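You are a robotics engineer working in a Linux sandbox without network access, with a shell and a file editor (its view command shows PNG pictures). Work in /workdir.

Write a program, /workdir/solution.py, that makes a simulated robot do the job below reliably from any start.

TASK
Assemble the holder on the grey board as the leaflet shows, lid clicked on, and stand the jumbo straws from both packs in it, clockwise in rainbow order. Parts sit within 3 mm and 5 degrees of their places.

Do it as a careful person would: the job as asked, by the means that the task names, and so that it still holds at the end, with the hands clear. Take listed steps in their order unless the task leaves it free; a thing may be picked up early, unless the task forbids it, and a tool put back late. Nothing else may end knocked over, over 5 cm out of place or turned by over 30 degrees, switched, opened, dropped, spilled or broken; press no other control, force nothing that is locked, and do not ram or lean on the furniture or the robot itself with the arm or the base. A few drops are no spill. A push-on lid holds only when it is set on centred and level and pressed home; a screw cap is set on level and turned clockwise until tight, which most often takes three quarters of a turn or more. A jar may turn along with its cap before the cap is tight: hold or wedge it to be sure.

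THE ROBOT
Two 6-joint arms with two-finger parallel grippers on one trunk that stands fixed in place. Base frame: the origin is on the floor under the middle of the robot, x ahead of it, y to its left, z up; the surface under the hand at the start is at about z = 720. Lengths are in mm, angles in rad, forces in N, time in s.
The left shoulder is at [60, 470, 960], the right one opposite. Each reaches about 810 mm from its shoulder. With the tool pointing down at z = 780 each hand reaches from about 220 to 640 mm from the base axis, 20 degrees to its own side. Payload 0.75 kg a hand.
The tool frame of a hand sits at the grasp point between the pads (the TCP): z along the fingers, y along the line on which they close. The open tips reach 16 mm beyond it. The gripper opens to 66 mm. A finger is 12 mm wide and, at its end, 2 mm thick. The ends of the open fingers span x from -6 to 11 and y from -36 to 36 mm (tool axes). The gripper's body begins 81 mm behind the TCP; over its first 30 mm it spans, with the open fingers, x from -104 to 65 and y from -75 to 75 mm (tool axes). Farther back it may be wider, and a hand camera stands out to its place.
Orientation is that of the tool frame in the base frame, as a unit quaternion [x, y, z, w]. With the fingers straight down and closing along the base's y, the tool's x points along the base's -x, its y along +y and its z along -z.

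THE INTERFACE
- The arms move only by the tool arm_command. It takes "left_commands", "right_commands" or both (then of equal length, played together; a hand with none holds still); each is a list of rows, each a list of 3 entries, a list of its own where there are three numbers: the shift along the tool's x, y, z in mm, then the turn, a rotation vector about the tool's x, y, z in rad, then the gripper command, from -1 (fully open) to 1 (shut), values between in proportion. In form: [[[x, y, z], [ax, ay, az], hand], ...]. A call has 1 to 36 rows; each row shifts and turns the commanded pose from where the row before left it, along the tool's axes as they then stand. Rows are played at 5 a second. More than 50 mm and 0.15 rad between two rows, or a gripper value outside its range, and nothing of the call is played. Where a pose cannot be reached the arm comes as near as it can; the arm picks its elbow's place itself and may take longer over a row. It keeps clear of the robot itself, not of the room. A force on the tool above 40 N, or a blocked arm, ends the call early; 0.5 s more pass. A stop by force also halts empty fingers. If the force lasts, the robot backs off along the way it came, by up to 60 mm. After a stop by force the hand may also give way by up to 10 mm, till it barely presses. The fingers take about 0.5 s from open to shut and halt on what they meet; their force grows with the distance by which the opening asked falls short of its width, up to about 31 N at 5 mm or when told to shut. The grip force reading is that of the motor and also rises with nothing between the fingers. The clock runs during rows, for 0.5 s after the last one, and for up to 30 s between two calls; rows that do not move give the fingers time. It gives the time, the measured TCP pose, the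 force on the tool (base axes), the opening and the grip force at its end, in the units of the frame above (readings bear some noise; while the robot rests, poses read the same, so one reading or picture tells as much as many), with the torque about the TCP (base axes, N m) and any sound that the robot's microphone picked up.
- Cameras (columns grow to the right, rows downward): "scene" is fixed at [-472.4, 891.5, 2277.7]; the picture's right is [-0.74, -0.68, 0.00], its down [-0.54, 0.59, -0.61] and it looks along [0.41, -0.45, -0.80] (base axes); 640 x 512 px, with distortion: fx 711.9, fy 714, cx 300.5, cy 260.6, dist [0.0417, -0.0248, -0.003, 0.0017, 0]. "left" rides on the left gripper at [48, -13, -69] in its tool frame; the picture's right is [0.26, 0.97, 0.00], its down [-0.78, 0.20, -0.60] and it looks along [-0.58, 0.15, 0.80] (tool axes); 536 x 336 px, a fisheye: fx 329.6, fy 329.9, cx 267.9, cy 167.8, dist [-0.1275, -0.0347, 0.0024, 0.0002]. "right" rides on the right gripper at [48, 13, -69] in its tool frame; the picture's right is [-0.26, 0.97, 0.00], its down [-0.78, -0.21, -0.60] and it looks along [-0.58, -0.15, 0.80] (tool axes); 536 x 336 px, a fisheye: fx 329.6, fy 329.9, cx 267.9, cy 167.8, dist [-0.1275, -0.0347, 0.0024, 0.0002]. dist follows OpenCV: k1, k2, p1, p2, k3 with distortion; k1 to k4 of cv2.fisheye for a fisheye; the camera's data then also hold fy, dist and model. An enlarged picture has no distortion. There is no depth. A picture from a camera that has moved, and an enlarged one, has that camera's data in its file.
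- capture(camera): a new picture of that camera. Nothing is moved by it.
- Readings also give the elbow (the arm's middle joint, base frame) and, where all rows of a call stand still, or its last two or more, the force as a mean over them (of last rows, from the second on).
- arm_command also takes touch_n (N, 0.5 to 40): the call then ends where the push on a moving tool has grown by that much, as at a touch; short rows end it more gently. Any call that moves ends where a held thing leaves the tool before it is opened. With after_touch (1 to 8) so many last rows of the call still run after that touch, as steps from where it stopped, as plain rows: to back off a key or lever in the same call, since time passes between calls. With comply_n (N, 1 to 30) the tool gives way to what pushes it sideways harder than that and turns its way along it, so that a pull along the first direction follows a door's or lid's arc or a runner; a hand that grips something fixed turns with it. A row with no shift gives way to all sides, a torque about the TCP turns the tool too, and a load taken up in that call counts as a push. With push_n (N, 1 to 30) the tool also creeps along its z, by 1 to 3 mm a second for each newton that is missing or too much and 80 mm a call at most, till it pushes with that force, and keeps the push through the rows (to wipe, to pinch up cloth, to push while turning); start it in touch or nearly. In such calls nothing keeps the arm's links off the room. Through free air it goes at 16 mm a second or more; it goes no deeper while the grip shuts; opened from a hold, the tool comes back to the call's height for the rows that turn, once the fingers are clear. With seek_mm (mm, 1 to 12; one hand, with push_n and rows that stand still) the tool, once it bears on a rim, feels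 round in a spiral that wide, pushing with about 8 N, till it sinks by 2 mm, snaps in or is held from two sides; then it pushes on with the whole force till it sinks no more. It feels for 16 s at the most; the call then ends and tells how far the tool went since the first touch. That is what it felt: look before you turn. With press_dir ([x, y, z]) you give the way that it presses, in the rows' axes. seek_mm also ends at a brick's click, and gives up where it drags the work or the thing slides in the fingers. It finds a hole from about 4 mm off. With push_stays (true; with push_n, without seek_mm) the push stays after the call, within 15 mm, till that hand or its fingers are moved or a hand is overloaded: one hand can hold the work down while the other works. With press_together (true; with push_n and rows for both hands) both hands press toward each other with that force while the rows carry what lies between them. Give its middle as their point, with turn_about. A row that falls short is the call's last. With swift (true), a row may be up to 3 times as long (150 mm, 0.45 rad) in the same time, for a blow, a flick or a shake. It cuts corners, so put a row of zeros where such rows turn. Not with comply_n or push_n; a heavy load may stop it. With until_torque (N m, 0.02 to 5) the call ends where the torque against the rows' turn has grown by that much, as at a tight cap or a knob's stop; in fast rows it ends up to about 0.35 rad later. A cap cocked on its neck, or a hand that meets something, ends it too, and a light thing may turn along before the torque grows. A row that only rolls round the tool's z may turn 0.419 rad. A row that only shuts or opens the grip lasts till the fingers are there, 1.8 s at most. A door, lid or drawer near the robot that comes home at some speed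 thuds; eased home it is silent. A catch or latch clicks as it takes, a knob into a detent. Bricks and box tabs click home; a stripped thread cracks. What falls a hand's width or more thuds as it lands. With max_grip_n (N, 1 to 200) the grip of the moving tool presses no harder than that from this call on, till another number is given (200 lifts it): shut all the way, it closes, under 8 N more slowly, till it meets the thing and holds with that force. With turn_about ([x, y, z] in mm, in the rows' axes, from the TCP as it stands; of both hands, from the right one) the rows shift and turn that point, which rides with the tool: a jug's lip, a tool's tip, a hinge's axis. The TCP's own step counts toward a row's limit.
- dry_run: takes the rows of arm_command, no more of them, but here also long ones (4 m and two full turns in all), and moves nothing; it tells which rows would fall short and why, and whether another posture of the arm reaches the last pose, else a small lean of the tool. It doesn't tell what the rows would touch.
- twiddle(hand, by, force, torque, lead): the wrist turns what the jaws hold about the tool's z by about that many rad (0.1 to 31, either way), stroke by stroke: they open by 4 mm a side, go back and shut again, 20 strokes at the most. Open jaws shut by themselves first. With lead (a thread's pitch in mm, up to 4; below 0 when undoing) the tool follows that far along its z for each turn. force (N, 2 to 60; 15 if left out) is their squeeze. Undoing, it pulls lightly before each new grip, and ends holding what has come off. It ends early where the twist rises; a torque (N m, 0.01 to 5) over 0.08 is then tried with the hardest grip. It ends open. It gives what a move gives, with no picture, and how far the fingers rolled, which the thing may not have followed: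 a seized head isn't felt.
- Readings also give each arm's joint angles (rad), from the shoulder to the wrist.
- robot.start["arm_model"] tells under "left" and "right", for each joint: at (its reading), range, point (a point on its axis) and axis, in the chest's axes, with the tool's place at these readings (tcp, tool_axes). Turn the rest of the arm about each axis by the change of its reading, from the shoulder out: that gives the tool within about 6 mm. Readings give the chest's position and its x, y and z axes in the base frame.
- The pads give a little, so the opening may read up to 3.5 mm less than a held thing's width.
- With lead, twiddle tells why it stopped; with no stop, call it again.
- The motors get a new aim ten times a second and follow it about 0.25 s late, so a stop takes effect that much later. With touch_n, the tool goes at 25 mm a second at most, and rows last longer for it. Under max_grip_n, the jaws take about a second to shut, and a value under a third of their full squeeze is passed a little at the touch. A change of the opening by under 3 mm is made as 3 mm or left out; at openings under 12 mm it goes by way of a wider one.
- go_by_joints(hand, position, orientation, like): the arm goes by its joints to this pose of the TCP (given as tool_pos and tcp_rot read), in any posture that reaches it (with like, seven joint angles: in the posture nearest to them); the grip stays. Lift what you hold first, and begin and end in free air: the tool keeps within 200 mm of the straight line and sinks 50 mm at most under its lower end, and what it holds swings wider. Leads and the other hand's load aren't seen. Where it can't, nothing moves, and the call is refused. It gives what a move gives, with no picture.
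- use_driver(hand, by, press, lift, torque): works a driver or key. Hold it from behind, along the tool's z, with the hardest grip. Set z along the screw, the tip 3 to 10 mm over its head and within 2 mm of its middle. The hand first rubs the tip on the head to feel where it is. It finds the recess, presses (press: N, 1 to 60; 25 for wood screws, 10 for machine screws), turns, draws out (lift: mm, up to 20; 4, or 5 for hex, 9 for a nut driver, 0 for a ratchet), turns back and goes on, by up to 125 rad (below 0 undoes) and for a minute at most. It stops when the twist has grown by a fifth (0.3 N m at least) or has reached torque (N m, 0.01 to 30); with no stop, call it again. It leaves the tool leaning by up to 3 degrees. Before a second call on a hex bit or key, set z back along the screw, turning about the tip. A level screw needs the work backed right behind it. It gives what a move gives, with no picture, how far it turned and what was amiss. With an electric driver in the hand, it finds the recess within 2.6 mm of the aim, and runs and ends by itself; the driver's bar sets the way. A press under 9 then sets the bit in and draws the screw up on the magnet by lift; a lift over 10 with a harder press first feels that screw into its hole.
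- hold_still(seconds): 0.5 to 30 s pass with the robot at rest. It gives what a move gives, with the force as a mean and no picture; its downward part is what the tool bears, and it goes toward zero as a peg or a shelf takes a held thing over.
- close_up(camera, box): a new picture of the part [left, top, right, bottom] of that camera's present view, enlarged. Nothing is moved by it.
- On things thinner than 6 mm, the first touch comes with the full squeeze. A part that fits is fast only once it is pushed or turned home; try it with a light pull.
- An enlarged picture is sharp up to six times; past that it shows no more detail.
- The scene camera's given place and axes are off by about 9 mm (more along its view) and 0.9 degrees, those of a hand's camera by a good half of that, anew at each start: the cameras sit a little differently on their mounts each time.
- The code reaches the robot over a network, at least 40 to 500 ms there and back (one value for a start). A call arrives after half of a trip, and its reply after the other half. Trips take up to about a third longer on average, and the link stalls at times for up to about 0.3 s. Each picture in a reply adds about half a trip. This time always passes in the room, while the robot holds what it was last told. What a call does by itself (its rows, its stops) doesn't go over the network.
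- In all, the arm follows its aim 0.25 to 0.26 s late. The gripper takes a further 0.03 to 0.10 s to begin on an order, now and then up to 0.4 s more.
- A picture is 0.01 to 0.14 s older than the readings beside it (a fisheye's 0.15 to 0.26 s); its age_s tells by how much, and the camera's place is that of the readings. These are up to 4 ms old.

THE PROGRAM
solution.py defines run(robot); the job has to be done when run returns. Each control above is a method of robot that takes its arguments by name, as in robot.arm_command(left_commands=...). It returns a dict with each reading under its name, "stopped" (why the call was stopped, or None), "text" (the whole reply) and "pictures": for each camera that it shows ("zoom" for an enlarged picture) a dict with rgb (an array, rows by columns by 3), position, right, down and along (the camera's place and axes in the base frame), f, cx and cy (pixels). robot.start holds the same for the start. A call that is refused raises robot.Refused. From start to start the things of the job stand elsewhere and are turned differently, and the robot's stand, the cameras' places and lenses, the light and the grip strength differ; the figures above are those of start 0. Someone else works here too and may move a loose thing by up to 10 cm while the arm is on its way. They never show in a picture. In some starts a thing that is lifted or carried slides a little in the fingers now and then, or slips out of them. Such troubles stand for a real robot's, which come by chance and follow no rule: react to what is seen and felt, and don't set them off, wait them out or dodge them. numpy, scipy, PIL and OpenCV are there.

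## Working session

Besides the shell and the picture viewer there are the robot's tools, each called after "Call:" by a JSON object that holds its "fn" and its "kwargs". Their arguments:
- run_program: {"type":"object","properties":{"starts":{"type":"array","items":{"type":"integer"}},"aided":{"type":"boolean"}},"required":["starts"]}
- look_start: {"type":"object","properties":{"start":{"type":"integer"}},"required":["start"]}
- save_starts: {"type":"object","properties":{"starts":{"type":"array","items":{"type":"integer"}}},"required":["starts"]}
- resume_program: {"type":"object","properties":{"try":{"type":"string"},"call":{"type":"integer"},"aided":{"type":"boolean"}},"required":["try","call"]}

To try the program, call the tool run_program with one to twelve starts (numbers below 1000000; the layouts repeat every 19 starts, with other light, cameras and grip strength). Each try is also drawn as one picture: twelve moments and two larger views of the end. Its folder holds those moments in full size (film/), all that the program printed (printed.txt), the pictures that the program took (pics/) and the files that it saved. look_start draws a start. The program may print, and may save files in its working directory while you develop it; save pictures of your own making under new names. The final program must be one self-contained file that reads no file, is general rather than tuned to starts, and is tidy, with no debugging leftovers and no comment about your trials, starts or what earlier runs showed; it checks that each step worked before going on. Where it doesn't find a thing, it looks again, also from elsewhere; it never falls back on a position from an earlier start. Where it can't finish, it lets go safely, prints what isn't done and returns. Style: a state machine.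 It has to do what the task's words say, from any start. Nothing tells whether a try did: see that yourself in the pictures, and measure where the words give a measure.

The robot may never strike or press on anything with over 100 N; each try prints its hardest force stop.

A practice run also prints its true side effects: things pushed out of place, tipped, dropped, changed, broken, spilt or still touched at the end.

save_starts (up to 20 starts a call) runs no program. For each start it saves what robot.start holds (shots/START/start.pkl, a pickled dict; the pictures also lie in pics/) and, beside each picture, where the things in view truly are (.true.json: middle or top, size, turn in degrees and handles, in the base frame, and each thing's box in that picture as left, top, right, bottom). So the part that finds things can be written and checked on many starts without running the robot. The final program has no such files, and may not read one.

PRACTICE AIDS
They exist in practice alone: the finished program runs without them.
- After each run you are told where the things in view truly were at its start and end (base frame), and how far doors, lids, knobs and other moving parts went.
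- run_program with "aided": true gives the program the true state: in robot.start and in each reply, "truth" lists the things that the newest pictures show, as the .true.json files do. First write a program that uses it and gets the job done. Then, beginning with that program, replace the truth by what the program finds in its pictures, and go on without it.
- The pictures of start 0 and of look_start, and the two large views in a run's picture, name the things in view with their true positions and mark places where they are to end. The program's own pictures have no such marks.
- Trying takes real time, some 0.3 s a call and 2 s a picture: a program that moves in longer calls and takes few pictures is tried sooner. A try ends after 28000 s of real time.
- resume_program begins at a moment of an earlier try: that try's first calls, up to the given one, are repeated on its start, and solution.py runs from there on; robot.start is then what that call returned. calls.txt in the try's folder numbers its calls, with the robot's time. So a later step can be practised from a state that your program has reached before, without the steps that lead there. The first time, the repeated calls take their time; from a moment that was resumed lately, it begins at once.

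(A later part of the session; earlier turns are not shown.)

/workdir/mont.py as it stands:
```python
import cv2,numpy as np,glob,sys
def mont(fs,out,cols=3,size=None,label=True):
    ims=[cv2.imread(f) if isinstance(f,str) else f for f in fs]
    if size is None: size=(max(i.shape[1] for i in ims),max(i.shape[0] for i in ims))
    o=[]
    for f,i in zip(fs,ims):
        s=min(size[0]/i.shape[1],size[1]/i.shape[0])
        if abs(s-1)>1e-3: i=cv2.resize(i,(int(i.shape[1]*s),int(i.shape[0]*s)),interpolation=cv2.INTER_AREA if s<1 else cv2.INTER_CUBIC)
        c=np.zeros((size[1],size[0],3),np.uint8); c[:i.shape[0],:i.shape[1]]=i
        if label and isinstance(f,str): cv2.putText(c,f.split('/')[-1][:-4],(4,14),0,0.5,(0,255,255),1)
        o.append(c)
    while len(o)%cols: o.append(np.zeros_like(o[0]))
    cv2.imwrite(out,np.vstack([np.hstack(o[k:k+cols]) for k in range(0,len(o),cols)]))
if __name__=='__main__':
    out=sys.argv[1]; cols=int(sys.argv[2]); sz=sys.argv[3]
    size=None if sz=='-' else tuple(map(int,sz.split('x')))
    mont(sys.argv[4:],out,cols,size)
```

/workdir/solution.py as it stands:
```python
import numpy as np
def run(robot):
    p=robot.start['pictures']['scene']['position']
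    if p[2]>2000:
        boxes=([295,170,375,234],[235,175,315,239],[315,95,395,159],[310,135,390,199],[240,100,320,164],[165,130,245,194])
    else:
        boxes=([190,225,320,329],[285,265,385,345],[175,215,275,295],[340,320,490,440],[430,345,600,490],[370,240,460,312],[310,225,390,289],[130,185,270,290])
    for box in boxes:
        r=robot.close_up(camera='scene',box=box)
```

View /workdir/v/a.png

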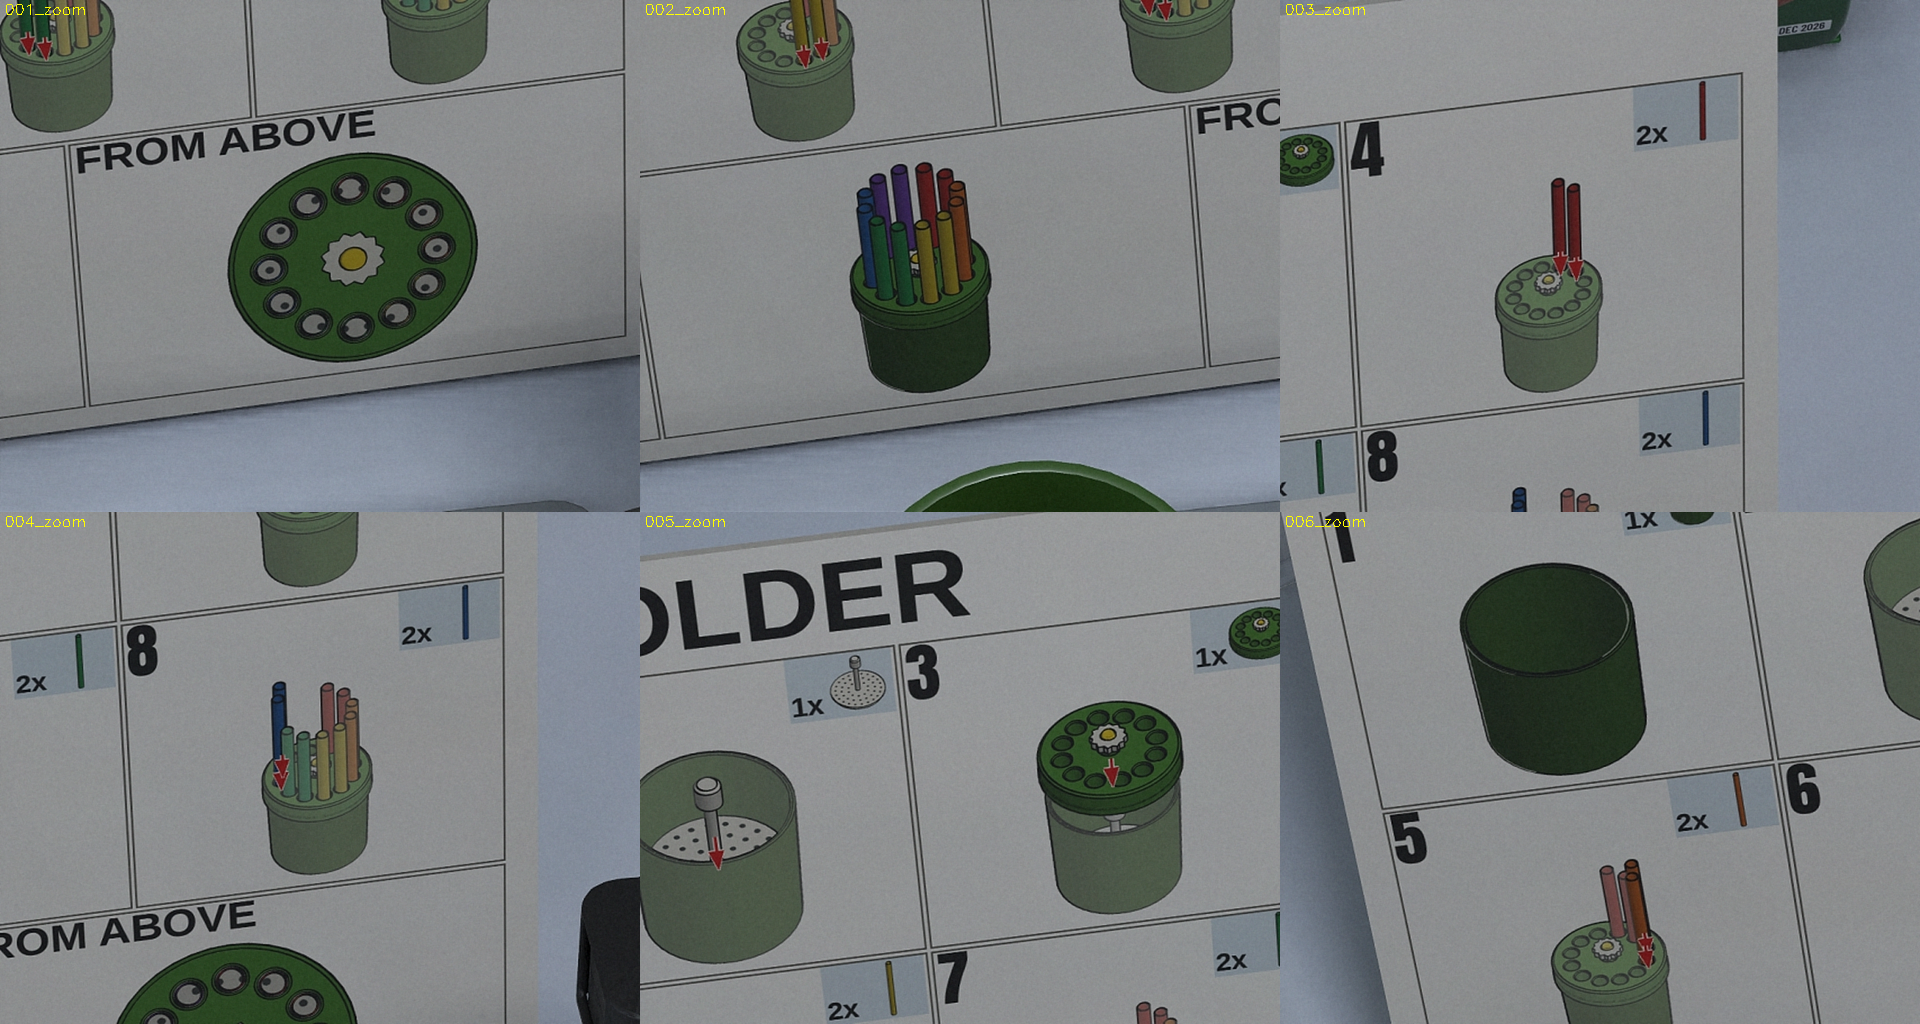

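View /workdir/v/b.png

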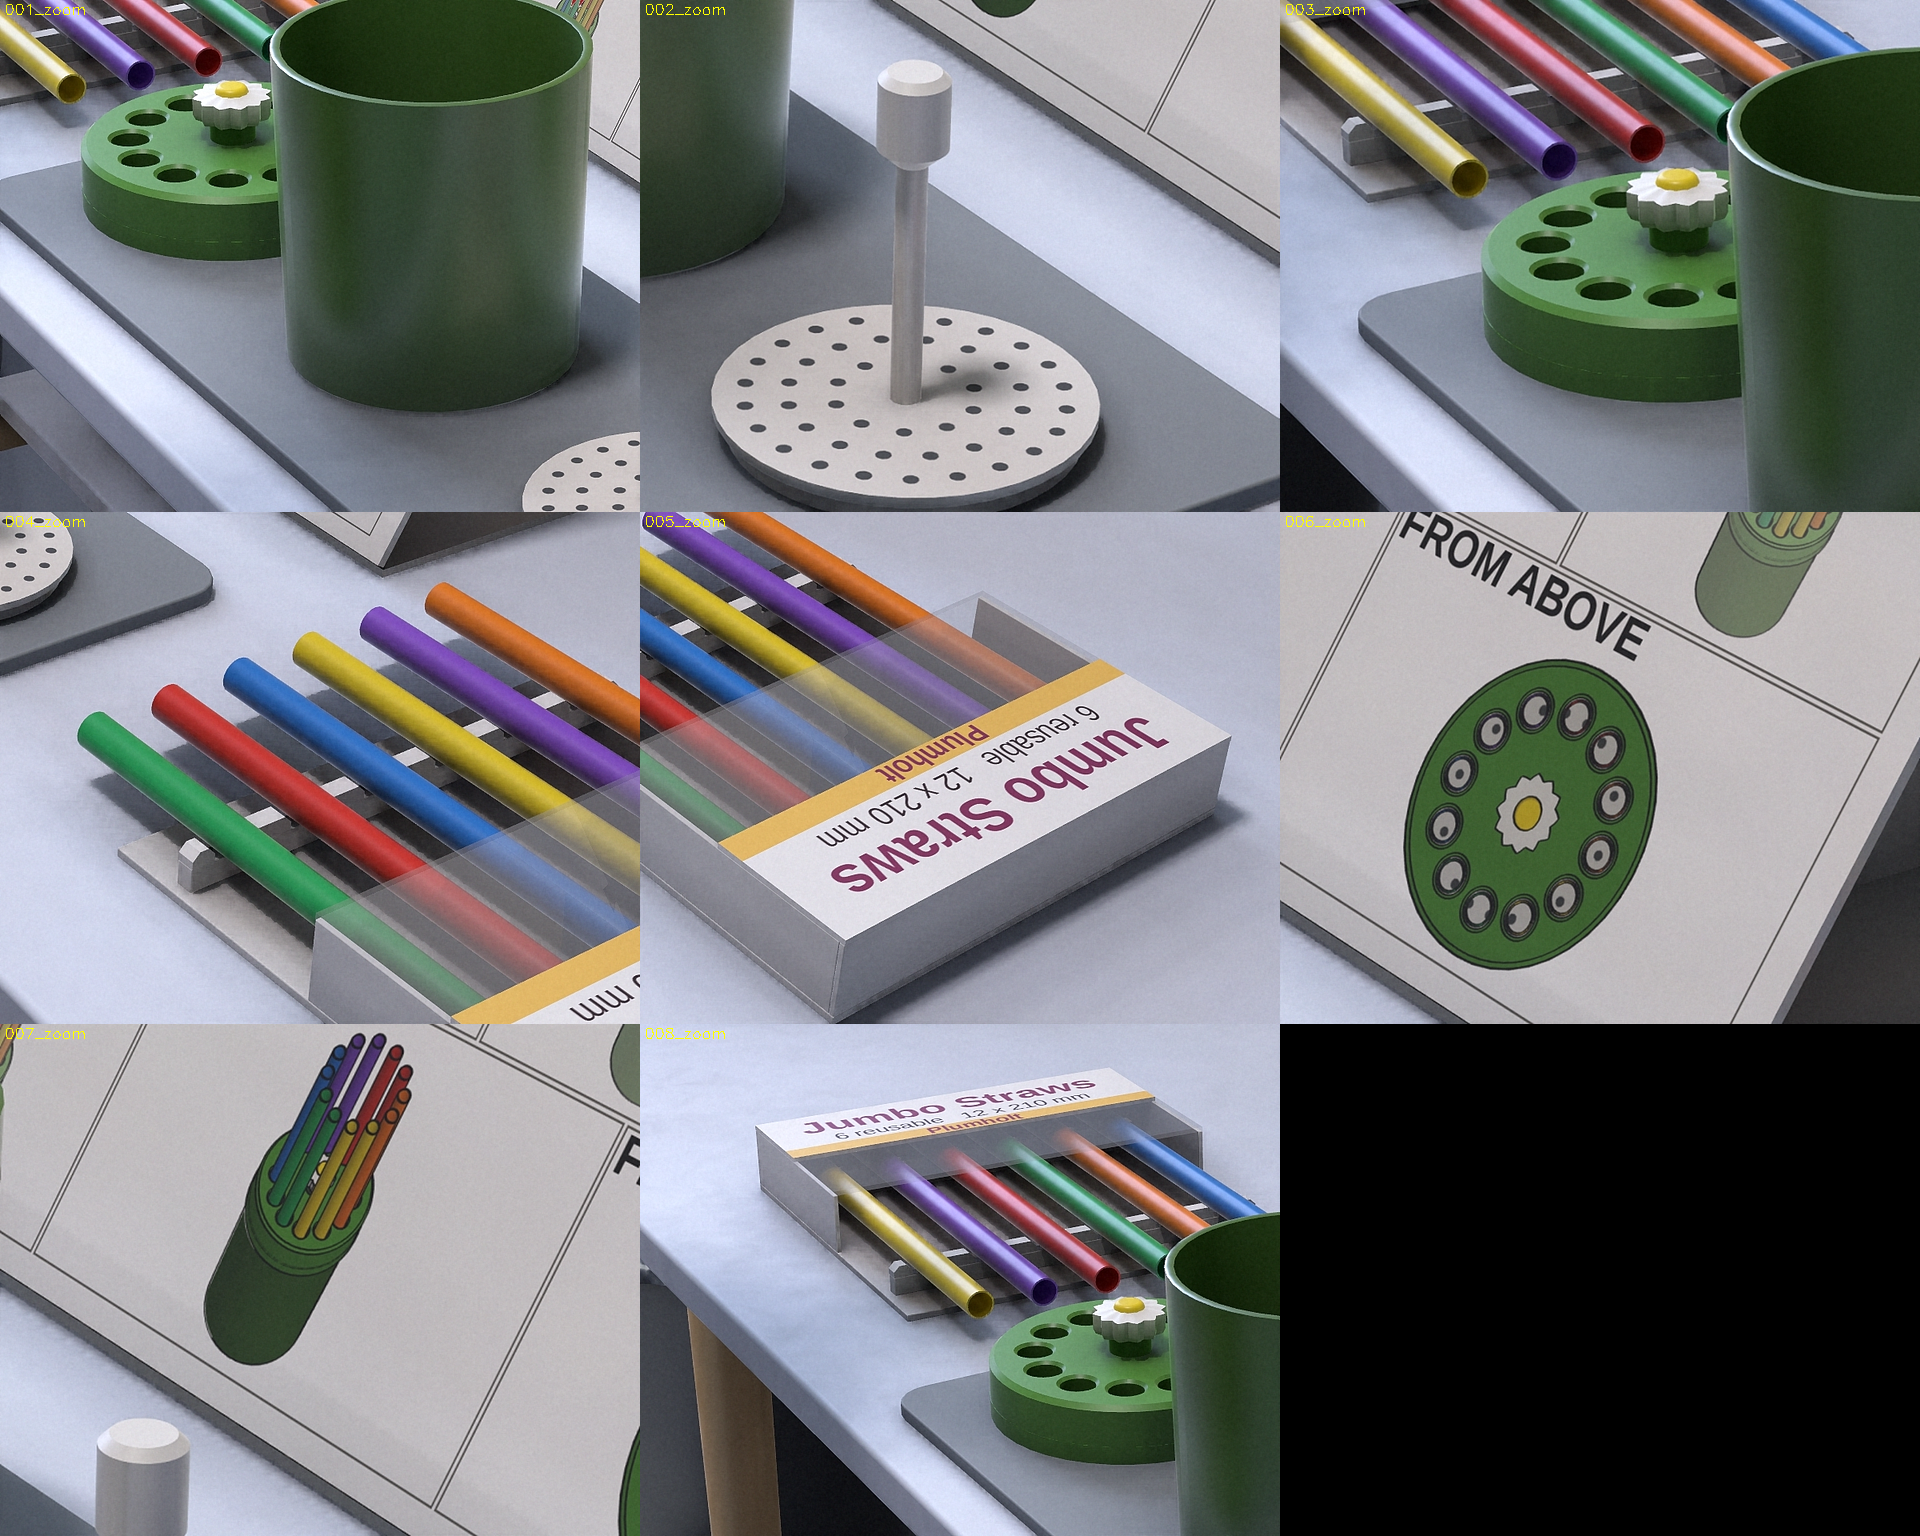

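```bash
cd /workdir; python3 -c "
import json,pickle
for i in range(19):
    seen={}
    for c in ('scene','left','right'):
        for x in json.load(open(f'shots/{i}/pics/000_{c}.true.json'))['things']:
            if x['name'] not in ('jumbo straw','drain insert','holder lid','parts board'): seen[(x['name'],tuple(x['centre']))]=x
    print(i,[(x['name'],x['centre'],x['size'] if 'holder' not in x['name'] else '',x['yaw']) for x in seen.values()])
"; python3 mont.py v/a.png 2 - runs/002_start10/pics/012_zoom.png runs/002_start10/pics/010_left.png
```

```text
0 [('straw holder', [331.0, 56.0, 778.0], '', -88.0), ('straw holder leaflet', [525.0, 50.0, 853.0], '', -90.0)]
1 [('straw holder', [465.0, 61.0, 778.0], '', -93.0)]
2 [('straw holder', [479.0, 69.0, 778.0], '', -91.0)]
3 [('straw holder', [302.0, 11.0, 778.0], '', -87.0), ('straw holder leaflet', [525.0, 0.0, 853.0], '', -90.0)]
4 [('straw holder', [500.0, -51.0, 778.0], '', -89.0)]
5 [('straw holder', [420.0, 36.0, 778.0], '', -94.0)]
6 [('straw holder', [315.0, 12.0, 778.0], '', -93.0), ('straw holder leaflet', [525.0, 0.0, 853.0], '', -90.0)]
7 [('straw holder', [470.0, -40.0, 778.0], '', -92.0)]
8 [('straw holder', [381.0, 96.0, 778.0], '', -89.0), ('straw holder leaflet', [575.0, 100.0, 853.0], '', -90.0)]
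9 [('straw holder', [322.0, 0.0, 778.0], '', -92.0), ('straw holder leaflet', [525.0, 0.0, 853.0], '', -90.0)]
10 [('straw holder', [297.0, 86.0, 778.0], '', -89.0), ('straw holder leaflet', [525.0, 100.0, 853.0], '', -90.0)]
11 [('straw holder', [298.0, -16.0, 778.0], '', -92.0), ('straw holder leaflet', [525.0, 0.0, 853.0], '', -90.0)]
12 [('straw holder', [407.0, -59.0, 778.0], '', -93.0)]
13 [('straw holder', [509.0, 66.0, 778.0], '', -92.0)]
14 [('straw holder', [412.0, -51.0, 778.0], '', -89.0), ('straw pack', [523.0, -432.0, 735.0], [179.0, 176.0, 31.0], -84.0)]
15 [('straw holder', [453.0, 34.0, 778.0], '', -88.0)]
16 [('straw holder', [300.0, -66.0, 778.0], '', -89.0), ('straw holder leaflet', [525.0, -50.0, 853.0], '', -90.0)]
17 [('straw holder', [464.0, 13.0, 778.0], '', -88.0)]
18 [('straw holder', [316.0, 90.0, 778.0], '', -88.0), ('straw holder leaflet', [525.0, 100.0, 853.0], '', -90.0)]
```

View /workdir/v/a.png

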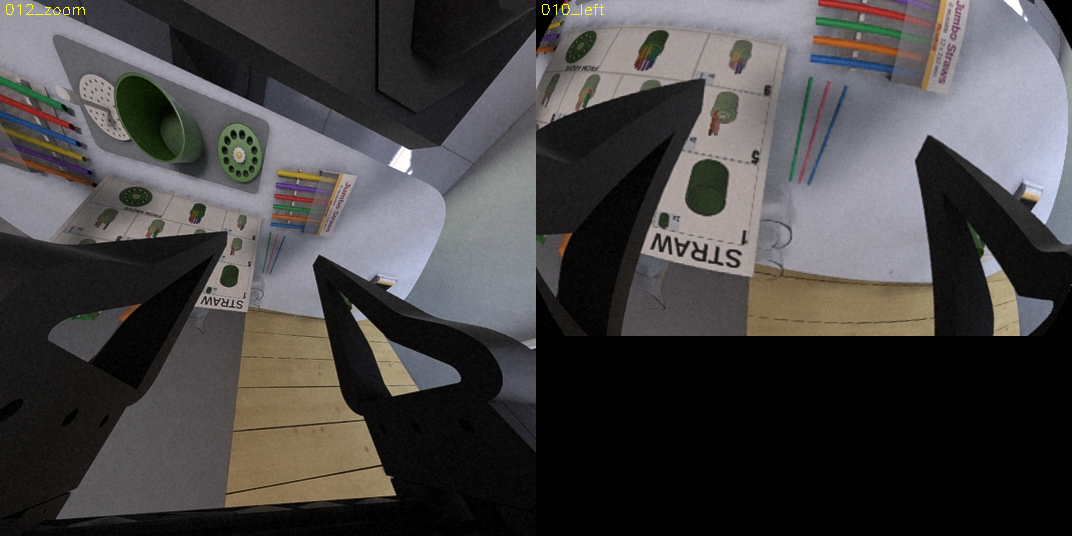

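```bash
cd /workdir; mkdir -p exp; cat > exp/base.py <<'EOF'
import numpy as np, pickle, time
from scipy.spatial.transform import Rotation as Rot
np.set_printoptions(precision=2,suppress=True,linewidth=200)
def rv(v): return Rot.from_rotvec(v).as_matrix()
def lg(R): return Rot.from_matrix(R).as_rotvec()
def tool_R(heading,tilt,roll=0.0):
    h,t,r=np.radians([heading,tilt,roll])
    D=np.diag([-1.,1,-1])
    return rv([0,0,h])@rv([0,-t,0])@D@rv([0,0,r])
class Arm:
    def __init__(s,robot,side):
        s.robot=robot; s.side=side; s.read(robot.start); s.cp=s.p.copy(); s.cR=s.R.copy(); s.g=-1.0
    def read(s,r):
        s.last=r
        s.p=np.array(r[s.side+'_tool_pos'],float); s.R=Rot.from_quat(r[s.side+'_tcp_rot']).as_matrix()
        s.q=np.array(r[s.side+'_joint angles']); s.F=np.array(r[s.side+'_contact_force']); s.open=r[s.side+'_opening']
    def rows(s,p,R,step=25,astep=0.1,n=None):
        d=p-s.cp; w=lg(s.cR.T@R)
        if n is None: n=max(1,int(np.ceil(max(np.linalg.norm(d)/step,np.linalg.norm(w)/astep))))
        rows=[]; Rc=s.cR
        for i in range(n):
            rows.append([(Rc.T@d/n).tolist(),(w/n).tolist(),s.g]); Rc=Rc@rv(w/n)
        return rows
    def move(s,p=None,R=None,g=None,step=25,astep=0.1,still=0,n=None,**kw):
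        if g is not None: s.g=g
        p=s.cp if p is None else np.array(p,float); R=s.cR if R is None else R
        rows=s.rows(p,R,step,astep,n)+[[[0,0,0],[0,0,0],s.g]]*still
        for k in range(0,len(rows),36):
            r=s.robot.arm_command(**{s.side+'_commands':rows[k:k+36]},**kw)
            s.read(r)
            if r['stopped']: print('STOPPED',r['stopped'])
        s.cp=p.copy(); s.cR=R.copy()
        return r
    def show(s,tag=''):
        print(tag,s.side,'t',s.last['time'],'p',s.p,'err',s.p-s.cp,'rot',np.degrees(lg(s.R@s.cR.T)),'F',s.F,'q',np.round(s.q,3).tolist(),'open',s.open)
EOF
cat > exp/e1.py <<'EOF'
def run(robot):
    L=Arm(robot,'left'); R=Arm(robot,'right')
    t=time.time()
    r=L.move(L.cp+[0,0,0],still=2); print(r['text'],r.keys(),r['pictures'].keys(),time.time()-t); L.show('still')
    for k in range(3):
        L.move(still=2); L.show('still')
    L.move([250,300,950],tool_R(0,0)); L.show('a')
    for k in range(3):
        L.move(still=2); L.show('still')
    for ax in range(3):
        for sg in (1,-1):
            for k in range(8):
                d=np.zeros(3); d[ax]=sg*1.5
                L.move(L.cp+d); L.show(f'ax{ax} {sg}')
    r=robot.dry_run(left_commands=[[[0,0,-100],[0,0,0],-1],[[-900,0,0],[0,0,0],-1]]); print(r['text'],r.keys())
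    r=robot.hold_still(seconds=5); L.read(r); L.show('hold'); print(r['text'])
EOF
cat exp/base.py exp/e1.py > solution.py
```

```text
(no output)
```

Call:
{"fn": "run_program", "kwargs": {"starts": [10]}}

```text
start 10: the program ran to its end; ended at 63 s after 58 calls; force stops 0; side effects: none; picture: runs/005_start10/film.png
truly, at the start (base frame, mm): straw holder middle [297.0, 86.0, 778.0], turned -89.0 degrees; drain insert middle [300.0, -49.0, 770.0], turned -89.0 degrees; jumbo straw middle [284.0, 426.0, 737.0], turned 99.0 degrees; jumbo straw middle [312.0, 430.0, 737.0], turned 99.0 degrees; jumbo straw middle [339.0, 435.0, 737.0], turned 99.0 degrees; jumbo straw middle [367.0, 439.0, 737.0], turned 99.0 degrees; jumbo straw middle [395.0, 444.0, 737.0], turned 99.0 degrees; jumbo straw middle [422.0, 448.0, 737.0], turned 99.0 degrees; jumbo straw middle [310.0, -232.0, 737.0], turned -95.0 degrees; jumbo straw middle [338.0, -235.0, 737.0], turned -95.0 degrees; jumbo straw middle [366.0, -238.0, 737.0], turned -95.0 degrees; jumbo straw middle [394.0, -240.0, 737.0], turned -95.0 degrees; jumbo straw middle [422.0, -243.0, 737.0], turned -95.0 degrees; jumbo straw middle [449.0, -246.0, 737.0], turned -95.0 degrees; holder lid middle [295.0, 223.0, 746.0], turned -89.0 degrees; straw holder leaflet middle [525.0, 100.0, 853.0], turned -90.0 degrees
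truly, at the end (base frame, mm): straw holder middle [297.0, 86.0, 778.0], turned -89.0 degrees; drain insert middle [300.0, -49.0, 770.0], turned -89.0 degrees; jumbo straw middle [284.0, 426.0, 737.0], turned 99.0 degrees; jumbo straw middle [312.0, 430.0, 737.0], turned 99.0 degrees; jumbo straw middle [339.0, 435.0, 737.0], turned 99.0 degrees; jumbo straw middle [367.0, 439.0, 737.0], turned 99.0 degrees; jumbo straw middle [395.0, 444.0, 737.0], turned 99.0 degrees; jumbo straw middle [422.0, 448.0, 737.0], turned 99.0 degrees; jumbo straw middle [310.0, -232.0, 737.0], turned -95.0 degrees; jumbo straw middle [338.0, -235.0, 737.0], turned -95.0 degrees; jumbo straw middle [366.0, -238.0, 737.0], turned -95.0 degrees; jumbo straw middle [394.0, -240.0, 737.0], turned -95.0 degrees; jumbo straw middle [422.0, -243.0, 737.0], turned -95.0 degrees; jumbo straw middle [449.0, -246.0, 737.0], turned -95.0 degrees; holder lid middle [295.0, 223.0, 746.0], turned -89.0 degrees; straw pack middle [350.0, 456.0, 735.0], turned -81.0 degrees
3] open 66.1
ax2 -1 left t 50.2 p [249.5 301.1 957.7] err [-0.5  1.1 -2.8] rot [0.57 0.34 0.11] F [ 1.2 -0.7 -1.2] q [0.731, -0.274, 0.0, 2.211, -0.003, 1.216, 0.733] open 66.1
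ax2 -1 left t 51.2 p [250.  300.6 957.8] err [ 0.   0.6 -1.2] rot [0.34 0.23 0.11] F [ 1.8 -1.4 -0.5] q [0.731, -0.276, 0.0, 2.211, -0.003, 1.213, 0.733] open 66.1
ax2 -1 left t 52.1 p [251.  299.7 957.6] err [ 1.  -0.3  0.1] rot [ 0.23 -0.11  0.11] F [ 1.5 -2.7  0.2] q [0.731, -0.276, 0.0, 2.211, -0.003, 1.206, 0.733] open 66.1
ax2 -1 left t 53.1 p [251.3 299.4 957.2] err [ 1.3 -0.6  1.2] rot [ 0.11 -0.34  0.11] F [ 1.7 -1.7  0.8] q [0.731, -0.276, 0.0, 2.213, -0.003, 1.201, 0.733] open 66.1
ax2 -1 left t 54.0 p [251.  299.5 956.4] err [ 1.  -0.5  1.9] rot [ 0.   -0.34  0.11] F [ 2.1 -0.8  1.6] q [0.731, -0.276, 0.0, 2.217, -0.003, 1.196, 0.733] open 66.1
ax2 -1 left t 55.0 p [251.1 299.6 955.5] err [ 1.1 -0.4  2.5] rot [-0.11 -0.46  0.11] F [ 2.3 -1.2  2.2] q [0.731, -0.276, 0.0, 2.22, -0.003, 1.19, 0.733] open 66.1
ax2 -1 left t 55.9 p [251.4 299.1 954.5] err [ 1.4 -0.9  3. ] rot [-0.23 -0.57  0.11] F [ 1.2 -0.8  2.1] q [0.731, -0.276, 0.0, 2.224, -0.003, 1.185, 0.733] open 66.1
ax2 -1 left t 56.8 p [250.7 299.8 952.8] err [ 0.7 -0.2  2.8] rot [-0.23 -0.46  0.  ] F [ 0.3 -0.5  2.8] q [0.731, -0.276, 0.0, 2.231, -0.003, 1.18, 0.733] open 66.1
left hand would fall short: row 2 (row 2: the arm is stretched; short by 587.0 mm and 0.0 rad; no clear posture reaches the last pose from here) dict_keys(['stopped', 'text', 'left hand would fall short', 'pictures'])
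hold left t 62.8 p [250.4 300.3 952.3] err [0.4 0.3 2.3] rot [-0.11 -0.34  0.  ] F [ 0.  -0.8  2. ] q [0.731, -0.274, 0.0, 2.232, -0.003, 1.178, 0.733] open 66.1
time: 62.8
left_tool_pos: [250.4, 300.3, 952.3]
left_tcp_rot: [0.0, 1.0, -0.001, 0.003]
left_contact_force: [0.0, -0.8, 2.0]
left_mean force: [-0.2, 0.12, 1.56]
left_torque: [0.06, 0.03, -0.03]
left_opening: 66.1
left_finger_force: 0.1
left_joint angles: [0.731, -0.274, 0.0, 2.232, -0.003, 1.178, 0.733]
left_elbow: [41.9, 486.0, 1265.1]
right_tool_pos: [346.4, -66.3, 1032.4]
right_tcp_rot: [-0.002, 1.0, -0.007, -0.006]
right_contact_force: [-0.2, -0.3, 0.1]
right_mean force: [0.22, 0.09, 0.02]
right_torque: [0.01, -0.01, 0.04]
right_opening: 66.1
right_finger_force: 0.0
right_joint angles: [0.953, 0.524, 0.0, 0.908, 0.002, 1.73, 0.949]
right_elbow: [177.0, -305.9, 1190.0]
chest position: [0.0, -0.0, 960.0]
chest axes: [[1.0, 0.0, 0.0], [0.0, 1.0, 0.0], [0.0, 0.0, 1.0]]
```

```bash
cd /workdir; cat $(ls -d runs/* | tail -1)/printed.txt | cut -c1-900
```

```text
time: 1.3
left_tool_pos: [344.8, 294.0, 1095.1]
left_tcp_rot: [0.001, 1.0, 0.004, -0.006]
left_contact_force: [-0.5, 0.7, -1.1]
left_mean force: [-1.4, 0.4, -0.97]
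left_torque: [-0.1, -0.08, 0.01]
left_opening: 66.1
left_finger_force: 0.1
left_joint angles: [0.555, -0.068, 0.0, 1.532, 0.0, 1.691, 0.552]
left_elbow: [92.9, 449.1, 1263.1]
right_tool_pos: [346.4, -66.0, 1032.4]
right_tcp_rot: [-0.002, 1.0, -0.008, -0.005]
right_contact_force: [3.4, 4.2, 2.7]
right_mean force: [2.37, 3.31, 1.78]
right_torque: [-0.13, 0.04, -0.02]
right_opening: 66.1
right_finger_force: 0.1
right_joint angles: [0.955, 0.525, 0.0, 0.902, 0.0, 1.731, 0.949]
right_elbow: [176.9, -305.0, 1189.9]
left joints allow a turn about the tool's z of: [3.491, -2.443]
chest position: [0.0, -0.0, 960.0]
chest axes: [[1.0, 0.0, 0.0], [0.0, 1.0, 0.0], [0.0, 0.0, 1.0]] dict_keys(['stopped', 'text', 'time', 'left_tool_pos', 'left_tcp_rot', 'left_contact_force', 'left_mean force', 'left_torque', 'left_opening', 'left_finger_force', 'left_joint angles', 'left_elbow', 'right_tool_pos', 'right_tcp_rot', 'right_contact_force', 'right_mean force', 'right_torque', 'right_opening', 'right_finger_force', 'right_joint angles', 'right_elbow', "left joints allow a turn about the tool's z of", 'chest position', 'chest axes', 'pictures']) dict_keys([]) 0.6334311962127686
still left t 1.3 p [ 344.8  294.  1095.1] err [-0.1  0.1  0. ] rot [0. 0. 0.] F [-0.5  0.7 -1.1] q [0.555, -0.068, 0.0, 1.532, 0.0, 1.691, 0.552] open 66.1
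still left t 2.6 p [ 344.8  294.  1095.2] err [-0.1  0.1  0.1] rot [0. 0. 0.] F [-1.5  0.7  0.2] q [0.555, -0.066, 0.0, 1.532, 0.0, 1.691, 0.552] open 66.1
still left t 3.9 p [ 344.8  294.  1095.2] err [-0.1  0.1  0.1] rot [0. 0. 0.] F [-1.5  0.1 -1.1] q [0.555, -0.066, 0.0, 1.532, 0.0, 1.691, 0.552] open 66.1
still left t 5.3 p [ 344.8  294.  1095.2] err [-0.1  0.1  0.1] rot [0. 0. 0.] F [-1.1  0.3 -0.3] q [0.555, -0.066, 0.0, 1.532, 0.0, 1.691, 0.552] open 66.1
a left t 7.4 p [251.3 298.8 950.4] err [ 1.3 -1.2  0.4] rot [0.34 0.23 0.11] F [ 5.  -2.9  0.5] q [0.731, -0.258, 0.0, 2.224, -0.002, 1.183, 0.731] open 66.1
still left t 8.8 p [250.7 299.6 949.1] err [ 0.7 -0.4 -0.9] rot [0.34 0.23 0.  ] F [ 4.5 -3.   1. ] q [0.731, -0.26, 0.0, 2.229, -0.002, 1.18, 0.733] open 66.1
still left t 10.1 p [250.6 299.7 949.1] err [ 0.6 -0.3 -0.9] rot [0.34 0.23 0.  ] F [ 3.2 -2.8 -0.2] q [0.731, -0.26, 0.0, 2.229, -0.002, 1.18, 0.733] open 66.1
still left t 11.4 p [250.4 299.8 949. ] err [ 0.4 -0.2 -1. ] rot [0.34 0.23 0.  ] F [ 4.  -2.7  0.5] q [0.731, -0.26, 0.0, 2.229, -0.002, 1.18, 0.733] open 66.1
ax0 1 left t 12.4 p [250.5 299.9 949. ] err [-1.  -0.1 -1. ] rot [0.34 0.23 0.  ] F [ 0.5 -0.8 -0.1] q [0.731, -0.26, 0.0, 2.229, -0.002, 1.18, 0.731] open 66.1
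ax0 1 left t 13.3 p [251.3 300.5 949. ] err [-1.7  0.5 -1. ] rot [0.34 0.11 0.11] F [-0.5 -0.4 -0.1] q [0.728, -0.26, 0.0, 2.229, -0.002, 1.18, 0.728] open 66.1
ax0 1 left t 14.2 p [252.6 301.  949.3] err [-1.9  1.  -0.7] rot [0.23 0.   0.11] F [-2.   1.8 -0.4] q [0.723, -0.26, 0.0, 2.229, -0.002, 1.176, 0.724] open 66.1
ax0 1 left t 15.2 p [252.9 300.9 949. ] err [-3.1  0.9 -1. ] rot [0.34 0.   0.11] F [-3.9  2.2 -0.8] q [0.723, -0.258, 0.0, 2.229, -0.002, 1.176, 0.724] open 66.1
ax0 1 left t 16.1 p [255.2 301.  949.8] err [-2.3  1.  -0.2] rot [ 0.23 -0.11  0.11] F [-2.9  1.9 -1.8] q [0.716, -0.255, 0.0, 2.224, -0.003, 1.176, 0.717] open 66.1
ax0 1 left t 17.1 p [256.5 301.  949.5] err [-2.5  1.  -0.5] rot [0.23 0.   0.11] F [-3.3  2.  -0.1] q [0.712, -0.251, 0.0, 2.22, -0.003, 1.176, 0.714] open 66.1
ax0 1 left t 18.0 p [257.2 301.2 949.3] err [-3.3  1.2 -0.7] rot [0.23 0.   0.11] F [-4.   2.2 -0.9] q [0.71, -0.248, 0.0, 2.217, -0.003, 1.176, 0.71] open 66.1
ax0 1 left t 19.0 p [258.8 301.1 949.2] err [-3.2  1.1 -0.8] rot [0.34 0.   0.  ] F [-2.2  2.6 -0.4] q [0.707, -0.244, 0.0, 2.215, -0.003, 1.176, 0.709] open 66.1
ax0 -1 left t 19.9 p [258.9 301.  949.3] err [-1.6  1.  -0.7] rot [0.23 0.   0.11] F [-1.5  0.1 -0.2] q [0.707, -0.244, 0.0, 2.215, -0.003, 1.176, 0.709] open 66.1
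ax0 -1 left t 20.9 p [259.  300.9 949.4] err [ 0.   0.9 -0.6] rot [0.23 0.   0.11] F [-0.1  0.6 -0.8] q [0.707, -0.244, 0.0, 2.213, -0.003, 1.175, 0.709] open 66.1
ax0 -1 left t 21.8 p [258.5 300.3 949.5] err [ 1.   0.3 -0.5] rot [0.23 0.   0.11] F [ 2.9 -1.9  0.8] q [0.709, -0.244, 0.0, 2.213, -0.003, 1.175, 0.712] open 66.1
ax0 -1 left t 22.7 p [258.1 299.9 949.5] err [ 2.1 -0.1 -0.5] rot [0.23 0.   0.11] F [ 2.9 -2.5  0.6] q [0.712, -0.244, 0.0, 2.215, -0.003, 1.175, 0.714] open 66.1
ax0 -1 left t 23.7 p [256.9 300.  948.9] err [ 2.4  0.  -1.1] rot [0.34 0.   0.11] F [ 4.5 -3.  -0.3] q [0.714, -0.246, 0.0, 2.217, -0.003, 1.175, 0.717] open 66.1
ax0 -1 left t 24.6 p [255.3 299.1 949.4] err [ 2.3 -0.9 -0.6] rot [0.23 0.   0.11] F [ 3.6 -3.2  0.2] q [0.721, -0.25, 0.0, 2.218, -0.003, 1.175, 0.724] open 66.1
ax0 -1 left t 25.6 p [253.9 299.8 949.1] err [ 2.4 -0.2 -0.9] rot [0.34 0.   0.11] F [ 5.5 -3.1  0.2] q [0.723, -0.253, 0.0, 2.224, -0.003, 1.175, 0.726] open 66.1
ax0 -1 left t 26.5 p [252.5 299.3 949.5] err [ 2.5 -0.7 -0.5] rot [ 0.23 -0.11  0.11] F [ 4.2 -2.8 -0.1] q [0.728, -0.258, 0.0, 2.227, -0.003, 1.175, 0.73] open 66.1
ax1 1 left t 27.4 p [251.8 299.9 948.6] err [ 1.8 -1.6 -1.4] rot [0.34 0.   0.11] F [ 3.8 -3.1 -0.5] q [0.728, -0.258, 0.0, 2.229, -0.003, 1.175, 0.73] open 66.1
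ax1 1 left t 28.4 p [251.5 300.7 949.3] err [ 1.5 -2.3 -0.7] rot [ 0.23 -0.11  0.  ] F [ 3.9 -3.8 -0.4] q [0.726, -0.264, 0.0, 2.232, -0.003, 1.176, 0.728] open 66.1
ax1 1 left t 29.3 p [251.8 302.5 948.9] err [ 1.8 -2.  -1.1] rot [0.23 0.   0.11] F [ 3.4 -3.8  0.1] q [0.721, -0.267, 0.0, 2.236, -0.003, 1.176, 0.723] open 66.1
ax1 1 left t 30.3 p [251.6 304.2 949.9] err [ 1.6 -1.8 -0.1] rot [ 0.11 -0.23  0.11] F [ 3.3 -3.9 -1.3] q [0.716, -0.272, 0.0, 2.239, -0.003, 1.176, 0.719] open 66.1
ax1 1 left t 31.2 p [251.2 305.4 949.2] err [ 1.2 -2.1 -0.8] rot [ 0.23 -0.11  0.11] F [ 4.7 -2.4 -0.8] q [0.714, -0.274, 0.0, 2.243, -0.003, 1.176, 0.716] open 66.1
ax1 1 left t 32.2 p [251.5 308.  949. ] err [ 1.5 -1.  -1. ] rot [0.23 0.   0.  ] F [ 3.2 -5.1 -0.1] q [0.705, -0.278, 0.0, 2.246, -0.003, 1.176, 0.707] open 66.1
ax1 1 left t 33.1 p [251.7 308.6 949.7] err [ 1.7 -1.9 -0.3] rot [ 0.11 -0.23  0.  ] F [ 4.  -4.3  0.2] q [0.703, -0.283, 0.0, 2.248, -0.003, 1.176, 0.703] open 66.1
ax1 1 left t 34.1 p [251.6 310.1 949.4] err [ 1.6 -1.9 -0.6] rot [ 0.11 -0.11  0.  ] F [ 3.  -4.   0.4] q [0.698, -0.286, 0.0, 2.251, -0.003, 1.176, 0.7] open 66.1
ax1 -1 left t 35.0 p [251.3 310.2 949.3] err [ 1.3 -0.3 -0.7] rot [ 0.23 -0.11  0.11] F [ 2.6 -2.3  0.1] q [0.698, -0.286, 0.0, 2.251, -0.003, 1.176, 0.7] open 66.1
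ax1 -1 left t 36.0 p [250.7 309.7 949.3] err [ 0.7  0.7 -0.7] rot [ 0.23 -0.11  0.11] F [ 2.4 -1.9 -1. ] q [0.702, -0.286, 0.0, 2.253, -0.003, 1.176, 0.703] open 66.1
ax1 -1 left t 36.9 p [250.4 309.4 949.3] err [ 0.4  1.9 -0.7] rot [ 0.23 -0.11  0.11] F [-0.2  1.   0.2] q [0.703, -0.286, 0.0, 2.253, -0.003, 1.176, 0.705] open 66.1
ax1 -1 left t 37.9 p [249.5 308.2 949.4] err [-0.5  2.2 -0.6] rot [ 0.23 -0.11  0.11] F [-1.   2.2  0. ] q [0.709, -0.286, 0.0, 2.251, -0.003, 1.176, 0.712] open 66.1
ax1 -1 left t 38.8 p [248.8 307.  949.1] err [-1.2  2.5 -0.9] rot [ 0.23 -0.11  0.11] F [-2.7  3.5 -1.8] q [0.716, -0.284, 0.0, 2.251, -0.003, 1.176, 0.717] open 66.1
ax1 -1 left t 39.7 p [248.7 305.5 949. ] err [-1.3  2.5 -1. ] rot [ 0.23 -0.11  0.11] F [-2.6  3.2 -1.6] q [0.719, -0.281, 0.0, 2.248, -0.003, 1.176, 0.723] open 66.1
ax1 -1 left t 40.7 p [248.5 303.8 948.8] err [-1.5  2.3 -1.2] rot [0.23 0.   0.11] F [-2.3  4.2 -0.9] q [0.724, -0.278, 0.0, 2.246, -0.003, 1.176, 0.728] open 66.1
ax1 -1 left t 41.6 p [249.4 302.2 949.6] err [-0.6  2.2 -0.4] rot [ 0.23 -0.11  0.11] F [-2.6  2.6 -0.5] q [0.728, -0.272, 0.0, 2.239, -0.003, 1.176, 0.73] open 66.1
ax2 1 left t 42.6 p [249.3 301.6 950.2] err [-0.7  1.6 -1.3] rot [ 0.23 -0.11  0.11] F [-2.1  1.2 -2. ] q [0.73, -0.272, 0.0, 2.238, -0.003, 1.18, 0.731] open 66.1
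ax2 1 left t 43.5 p [249.3 301.4 950.7] err [-0.7  1.4 -2.3] rot [ 0.23 -0.11  0.11] F [-1.1  2.  -1.9] q [0.73, -0.272, 0.0, 2.234, -0.003, 1.182, 0.731] open 66.1
ax2 1 left t 44.5 p [248.9 301.9 951.1] err [-1.1  1.9 -3.4] rot [0.46 0.11 0.11] F [ 0.3  0.8 -3.2] q [0.73, -0.272, 0.0, 2.232, -0.003, 1.187, 0.731] open 66.1
ax2 1 left t 45.4 p [248.9 301.8 952.2] err [-1.1  1.8 -3.8] rot [0.46 0.23 0.11] F [-0.1  1.5 -2.4] q [0.731, -0.272, 0.0, 2.229, -0.003, 1.192, 0.731] open 66.1
ax2 1 left t 46.3 p [248.6 302.  953.5] err [-1.4  2.  -4. ] rot [0.57 0.46 0.11] F [-0.3  0.6 -3.4] q [0.731, -0.272, 0.0, 2.225, -0.003, 1.203, 0.733] open 66.1
ax2 1 left t 47.3 p [249.3 301.3 955.6] err [-0.7  1.3 -3.4] rot [0.57 0.34 0.11] F [ 0.2  0.7 -2.5] q [0.731, -0.272, 0.0, 2.218, -0.003, 1.206, 0.733] open 66.1
ax2 1 left t 48.2 p [248.9 301.7 956.2] err [-1.1  1.7 -4.3] rot [0.69 0.34 0.11] F [ 1.3 -0.7 -3.2] q [0.731, -0.274, 0.0, 2.217, -0.003, 1.213, 0.733] open 66.1
ax2 1 left t 49.3 p [249.5 301.1 957.5] err [-0.5  1.1 -4.5] rot [0.57 0.34 0.11] F [ 0.5 -0.7 -3.7] q [0.731, -0.274, 0.0, 2.213, -0.003, 1.215, 0.733] open 66.1
ax2 -1 left t 50.2 p [249.5 301.1 957.7] err [-0.5  1.1 -2.8] rot [0.57 0.34 0.11] F [ 1.2 -0.7 -1.2] q [0.731, -0.274, 0.0, 2.211, -0.003, 1.216, 0.733] open 66.1
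ax2 -1 left t 51.2 p [250.  300.6 957.8] err [ 0.   0.6 -1.2] rot [0.34 0.23 0.11] F [ 1.8 -1.4 -0.5] q [0.731, -0.276, 0.0, 2.211, -0.003, 1.213, 0.733] open 66.1
ax2 -1 left t 52.1 p [251.  299.7 957.6] err [ 1.  -0.3  0.1] rot [ 0.23 -0.11  0.11] F [ 1.5 -2.7  0.2] q [0.731, -0.276, 0.0, 2.211, -0.003, 1.206, 0.733] open 66.1
ax2 -1 left t 53.1 p [251.3 299.4 957.2] err [ 1.3 -0.6  1.2] rot [ 0.11 -0.34  0.11] F [ 1.7 -1.7  0.8] q [0.731, -0.276, 0.0, 2.213, -0.003, 1.201, 0.733] open 66.1
ax2 -1 left t 54.0 p [251.  299.5 956.4] err [ 1.  -0.5  1.9] rot [ 0.   -0.34  0.11] F [ 2.1 -0.8  1.6] q [0.731, -0.276, 0.0, 2.217, -0.003, 1.196, 0.733] open 66.1
ax2 -1 left t 55.0 p [251.1 299.6 955.5] err [ 1.1 -0.4  2.5] rot [-0.11 -0.46  0.11] F [ 2.3 -1.2  2.2] q [0.731, -0.276, 0.0, 2.22, -0.003, 1.19, 0.733] open 66.1
ax2 -1 left t 55.9 p [251.4 299.1 954.5] err [ 1.4 -0.9  3. ] rot [-0.23 -0.57  0.11] F [ 1.2 -0.8  2.1] q [0.731, -0.276, 0.0, 2.224, -0.003, 1.185, 0.733] open 66.1
ax2 -1 left t 56.8 p [250.7 299.8 952.8] err [ 0.7 -0.2  2.8] rot [-0.23 -0.46  0.  ] F [ 0.3 -0.5  2.8] q [0.731, -0.276, 0.0, 2.231, -0.003, 1.18, 0.733] open 66.1
left hand would fall short: row 2 (row 2: the arm is stretched; short by 587.0 mm and 0.0 rad; no clear posture reaches the last pose from here) dict_keys(['stopped', 'text', 'left hand would fall short', 'pictures'])
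hold left t 62.8 p [250.4 300.3 952.3] err [0.4 0.3 2.3] rot [-0.11 -0.34  0.  ] F [ 0.  -0.8  2. ] q [0.731, -0.274, 0.0, 2.232, -0.003, 1.178, 0.733] open 66.1
time: 62.8
left_tool_pos: [250.4, 300.3, 952.3]
left_tcp_rot: [0.0, 1.0, -0.001, 0.003]
left_contact_force: [0.0, -0.8, 2.0]
left_mean force: [-0.2, 0.12, 1.56]
left_torque: [0.06, 0.03, -0.03]
left_opening: 66.1
left_finger_force: 0.1
left_joint angles: [0.731, -0.274, 0.0, 2.232, -0.003, 1.178, 0.733]
left_elbow: [41.9, 486.0, 1265.1]
right_tool_pos: [346.4, -66.3, 1032.4]
right_tcp_rot: [-0.002, 1.0, -0.007, -0.006]
right_contact_force: [-0.2, -0.3, 0.1]
right_mean force: [0.22, 0.09, 0.02]
right_torque: [0.01, -0.01, 0.04]
right_opening: 66.1
right_finger_force: 0.0
right_joint angles: [0.953, 0.524, 0.0, 0.908, 0.002, 1.73, 0.949]
right_elbow: [177.0, -305.9, 1190.0]
chest position: [0.0, -0.0, 960.0]
chest axes: [[1.0, 0.0, 0.0], [0.0, 1.0, 0.0], [0.0, 0.0, 1.0]]
```

```bash
cd /workdir; cat >> exp/base.py <<'EOF'
def proj(pic,P):
    X=(np.atleast_2d(P)-pic['position'])@np.array([pic['right'],pic['down'],pic['along']]).T
    x=X[:,:2]/X[:,2:]
    if pic.get('model')=='fisheye':
        r=np.linalg.norm(x,axis=1,keepdims=True)+1e-12; th=np.arctan(r); k=pic['dist']
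        x=x/r*th*(1+k[0]*th**2+k[1]*th**4+k[2]*th**6+k[3]*th**8)
    return x*[pic['f'],pic.get('fy',pic['f'])]+[pic['cx'],pic['cy']]
def scene_zoom(robot,P,half):
    pic=robot.start['pictures']['scene']
    u=proj(pic,P)[0]; h=half*pic['f']/np.linalg.norm(np.array(P)-pic['position'])
    b=[max(0,u[0]-h*1.25),max(0,u[1]-h),min(640,u[0]+h*1.25),min(512,u[1]+h)]
    return robot.close_up(camera='scene',box=[int(x) for x in b])
def gcmd(w): return 1-2*w/66.0
EOF
cat > exp/e2.py <<'EOF'
def run(robot):
    A=Arm(robot,'right')
    st=[x for x in robot.start['truth'] if x['name']=='jumbo straw'][6]
    c=np.array(st['centre']); y=st['yaw']; d=np.array([np.cos(np.radians(y)),np.sin(np.radians(y)),0])
    P=c-d*85
    R=tool_R(y,0)
    A.move(P+[0,0,200],tool_R(0,0)); A.show()
    A.move(P+[0,0,100],R,g=gcmd(28)); A.show()
    robot.capture(camera='right')
    A.move(P+[0,0,30],R); A.show()
    scene_zoom(robot,c,110); robot.capture(camera='right')
    A.move(P+[0,0,8],R,step=5); A.show()
    scene_zoom(robot,c,110); robot.capture(camera='right')
    r=A.move(g=1,still=4); A.show(); print(r['right_finger_force'])
    scene_zoom(robot,c,110); robot.capture(camera='right')
    for dz in (10,10,20,20):
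        r=A.move(A.cp+[0,0,dz],step=5); A.show()
        scene_zoom(robot,c,110)
    robot.capture(camera='right')
    r=A.move(A.cp+[0,0,50],step=5); A.show()
    scene_zoom(robot,c,140)
EOF
cat exp/base.py exp/e2.py > solution.py
```

```text
(no output)
```

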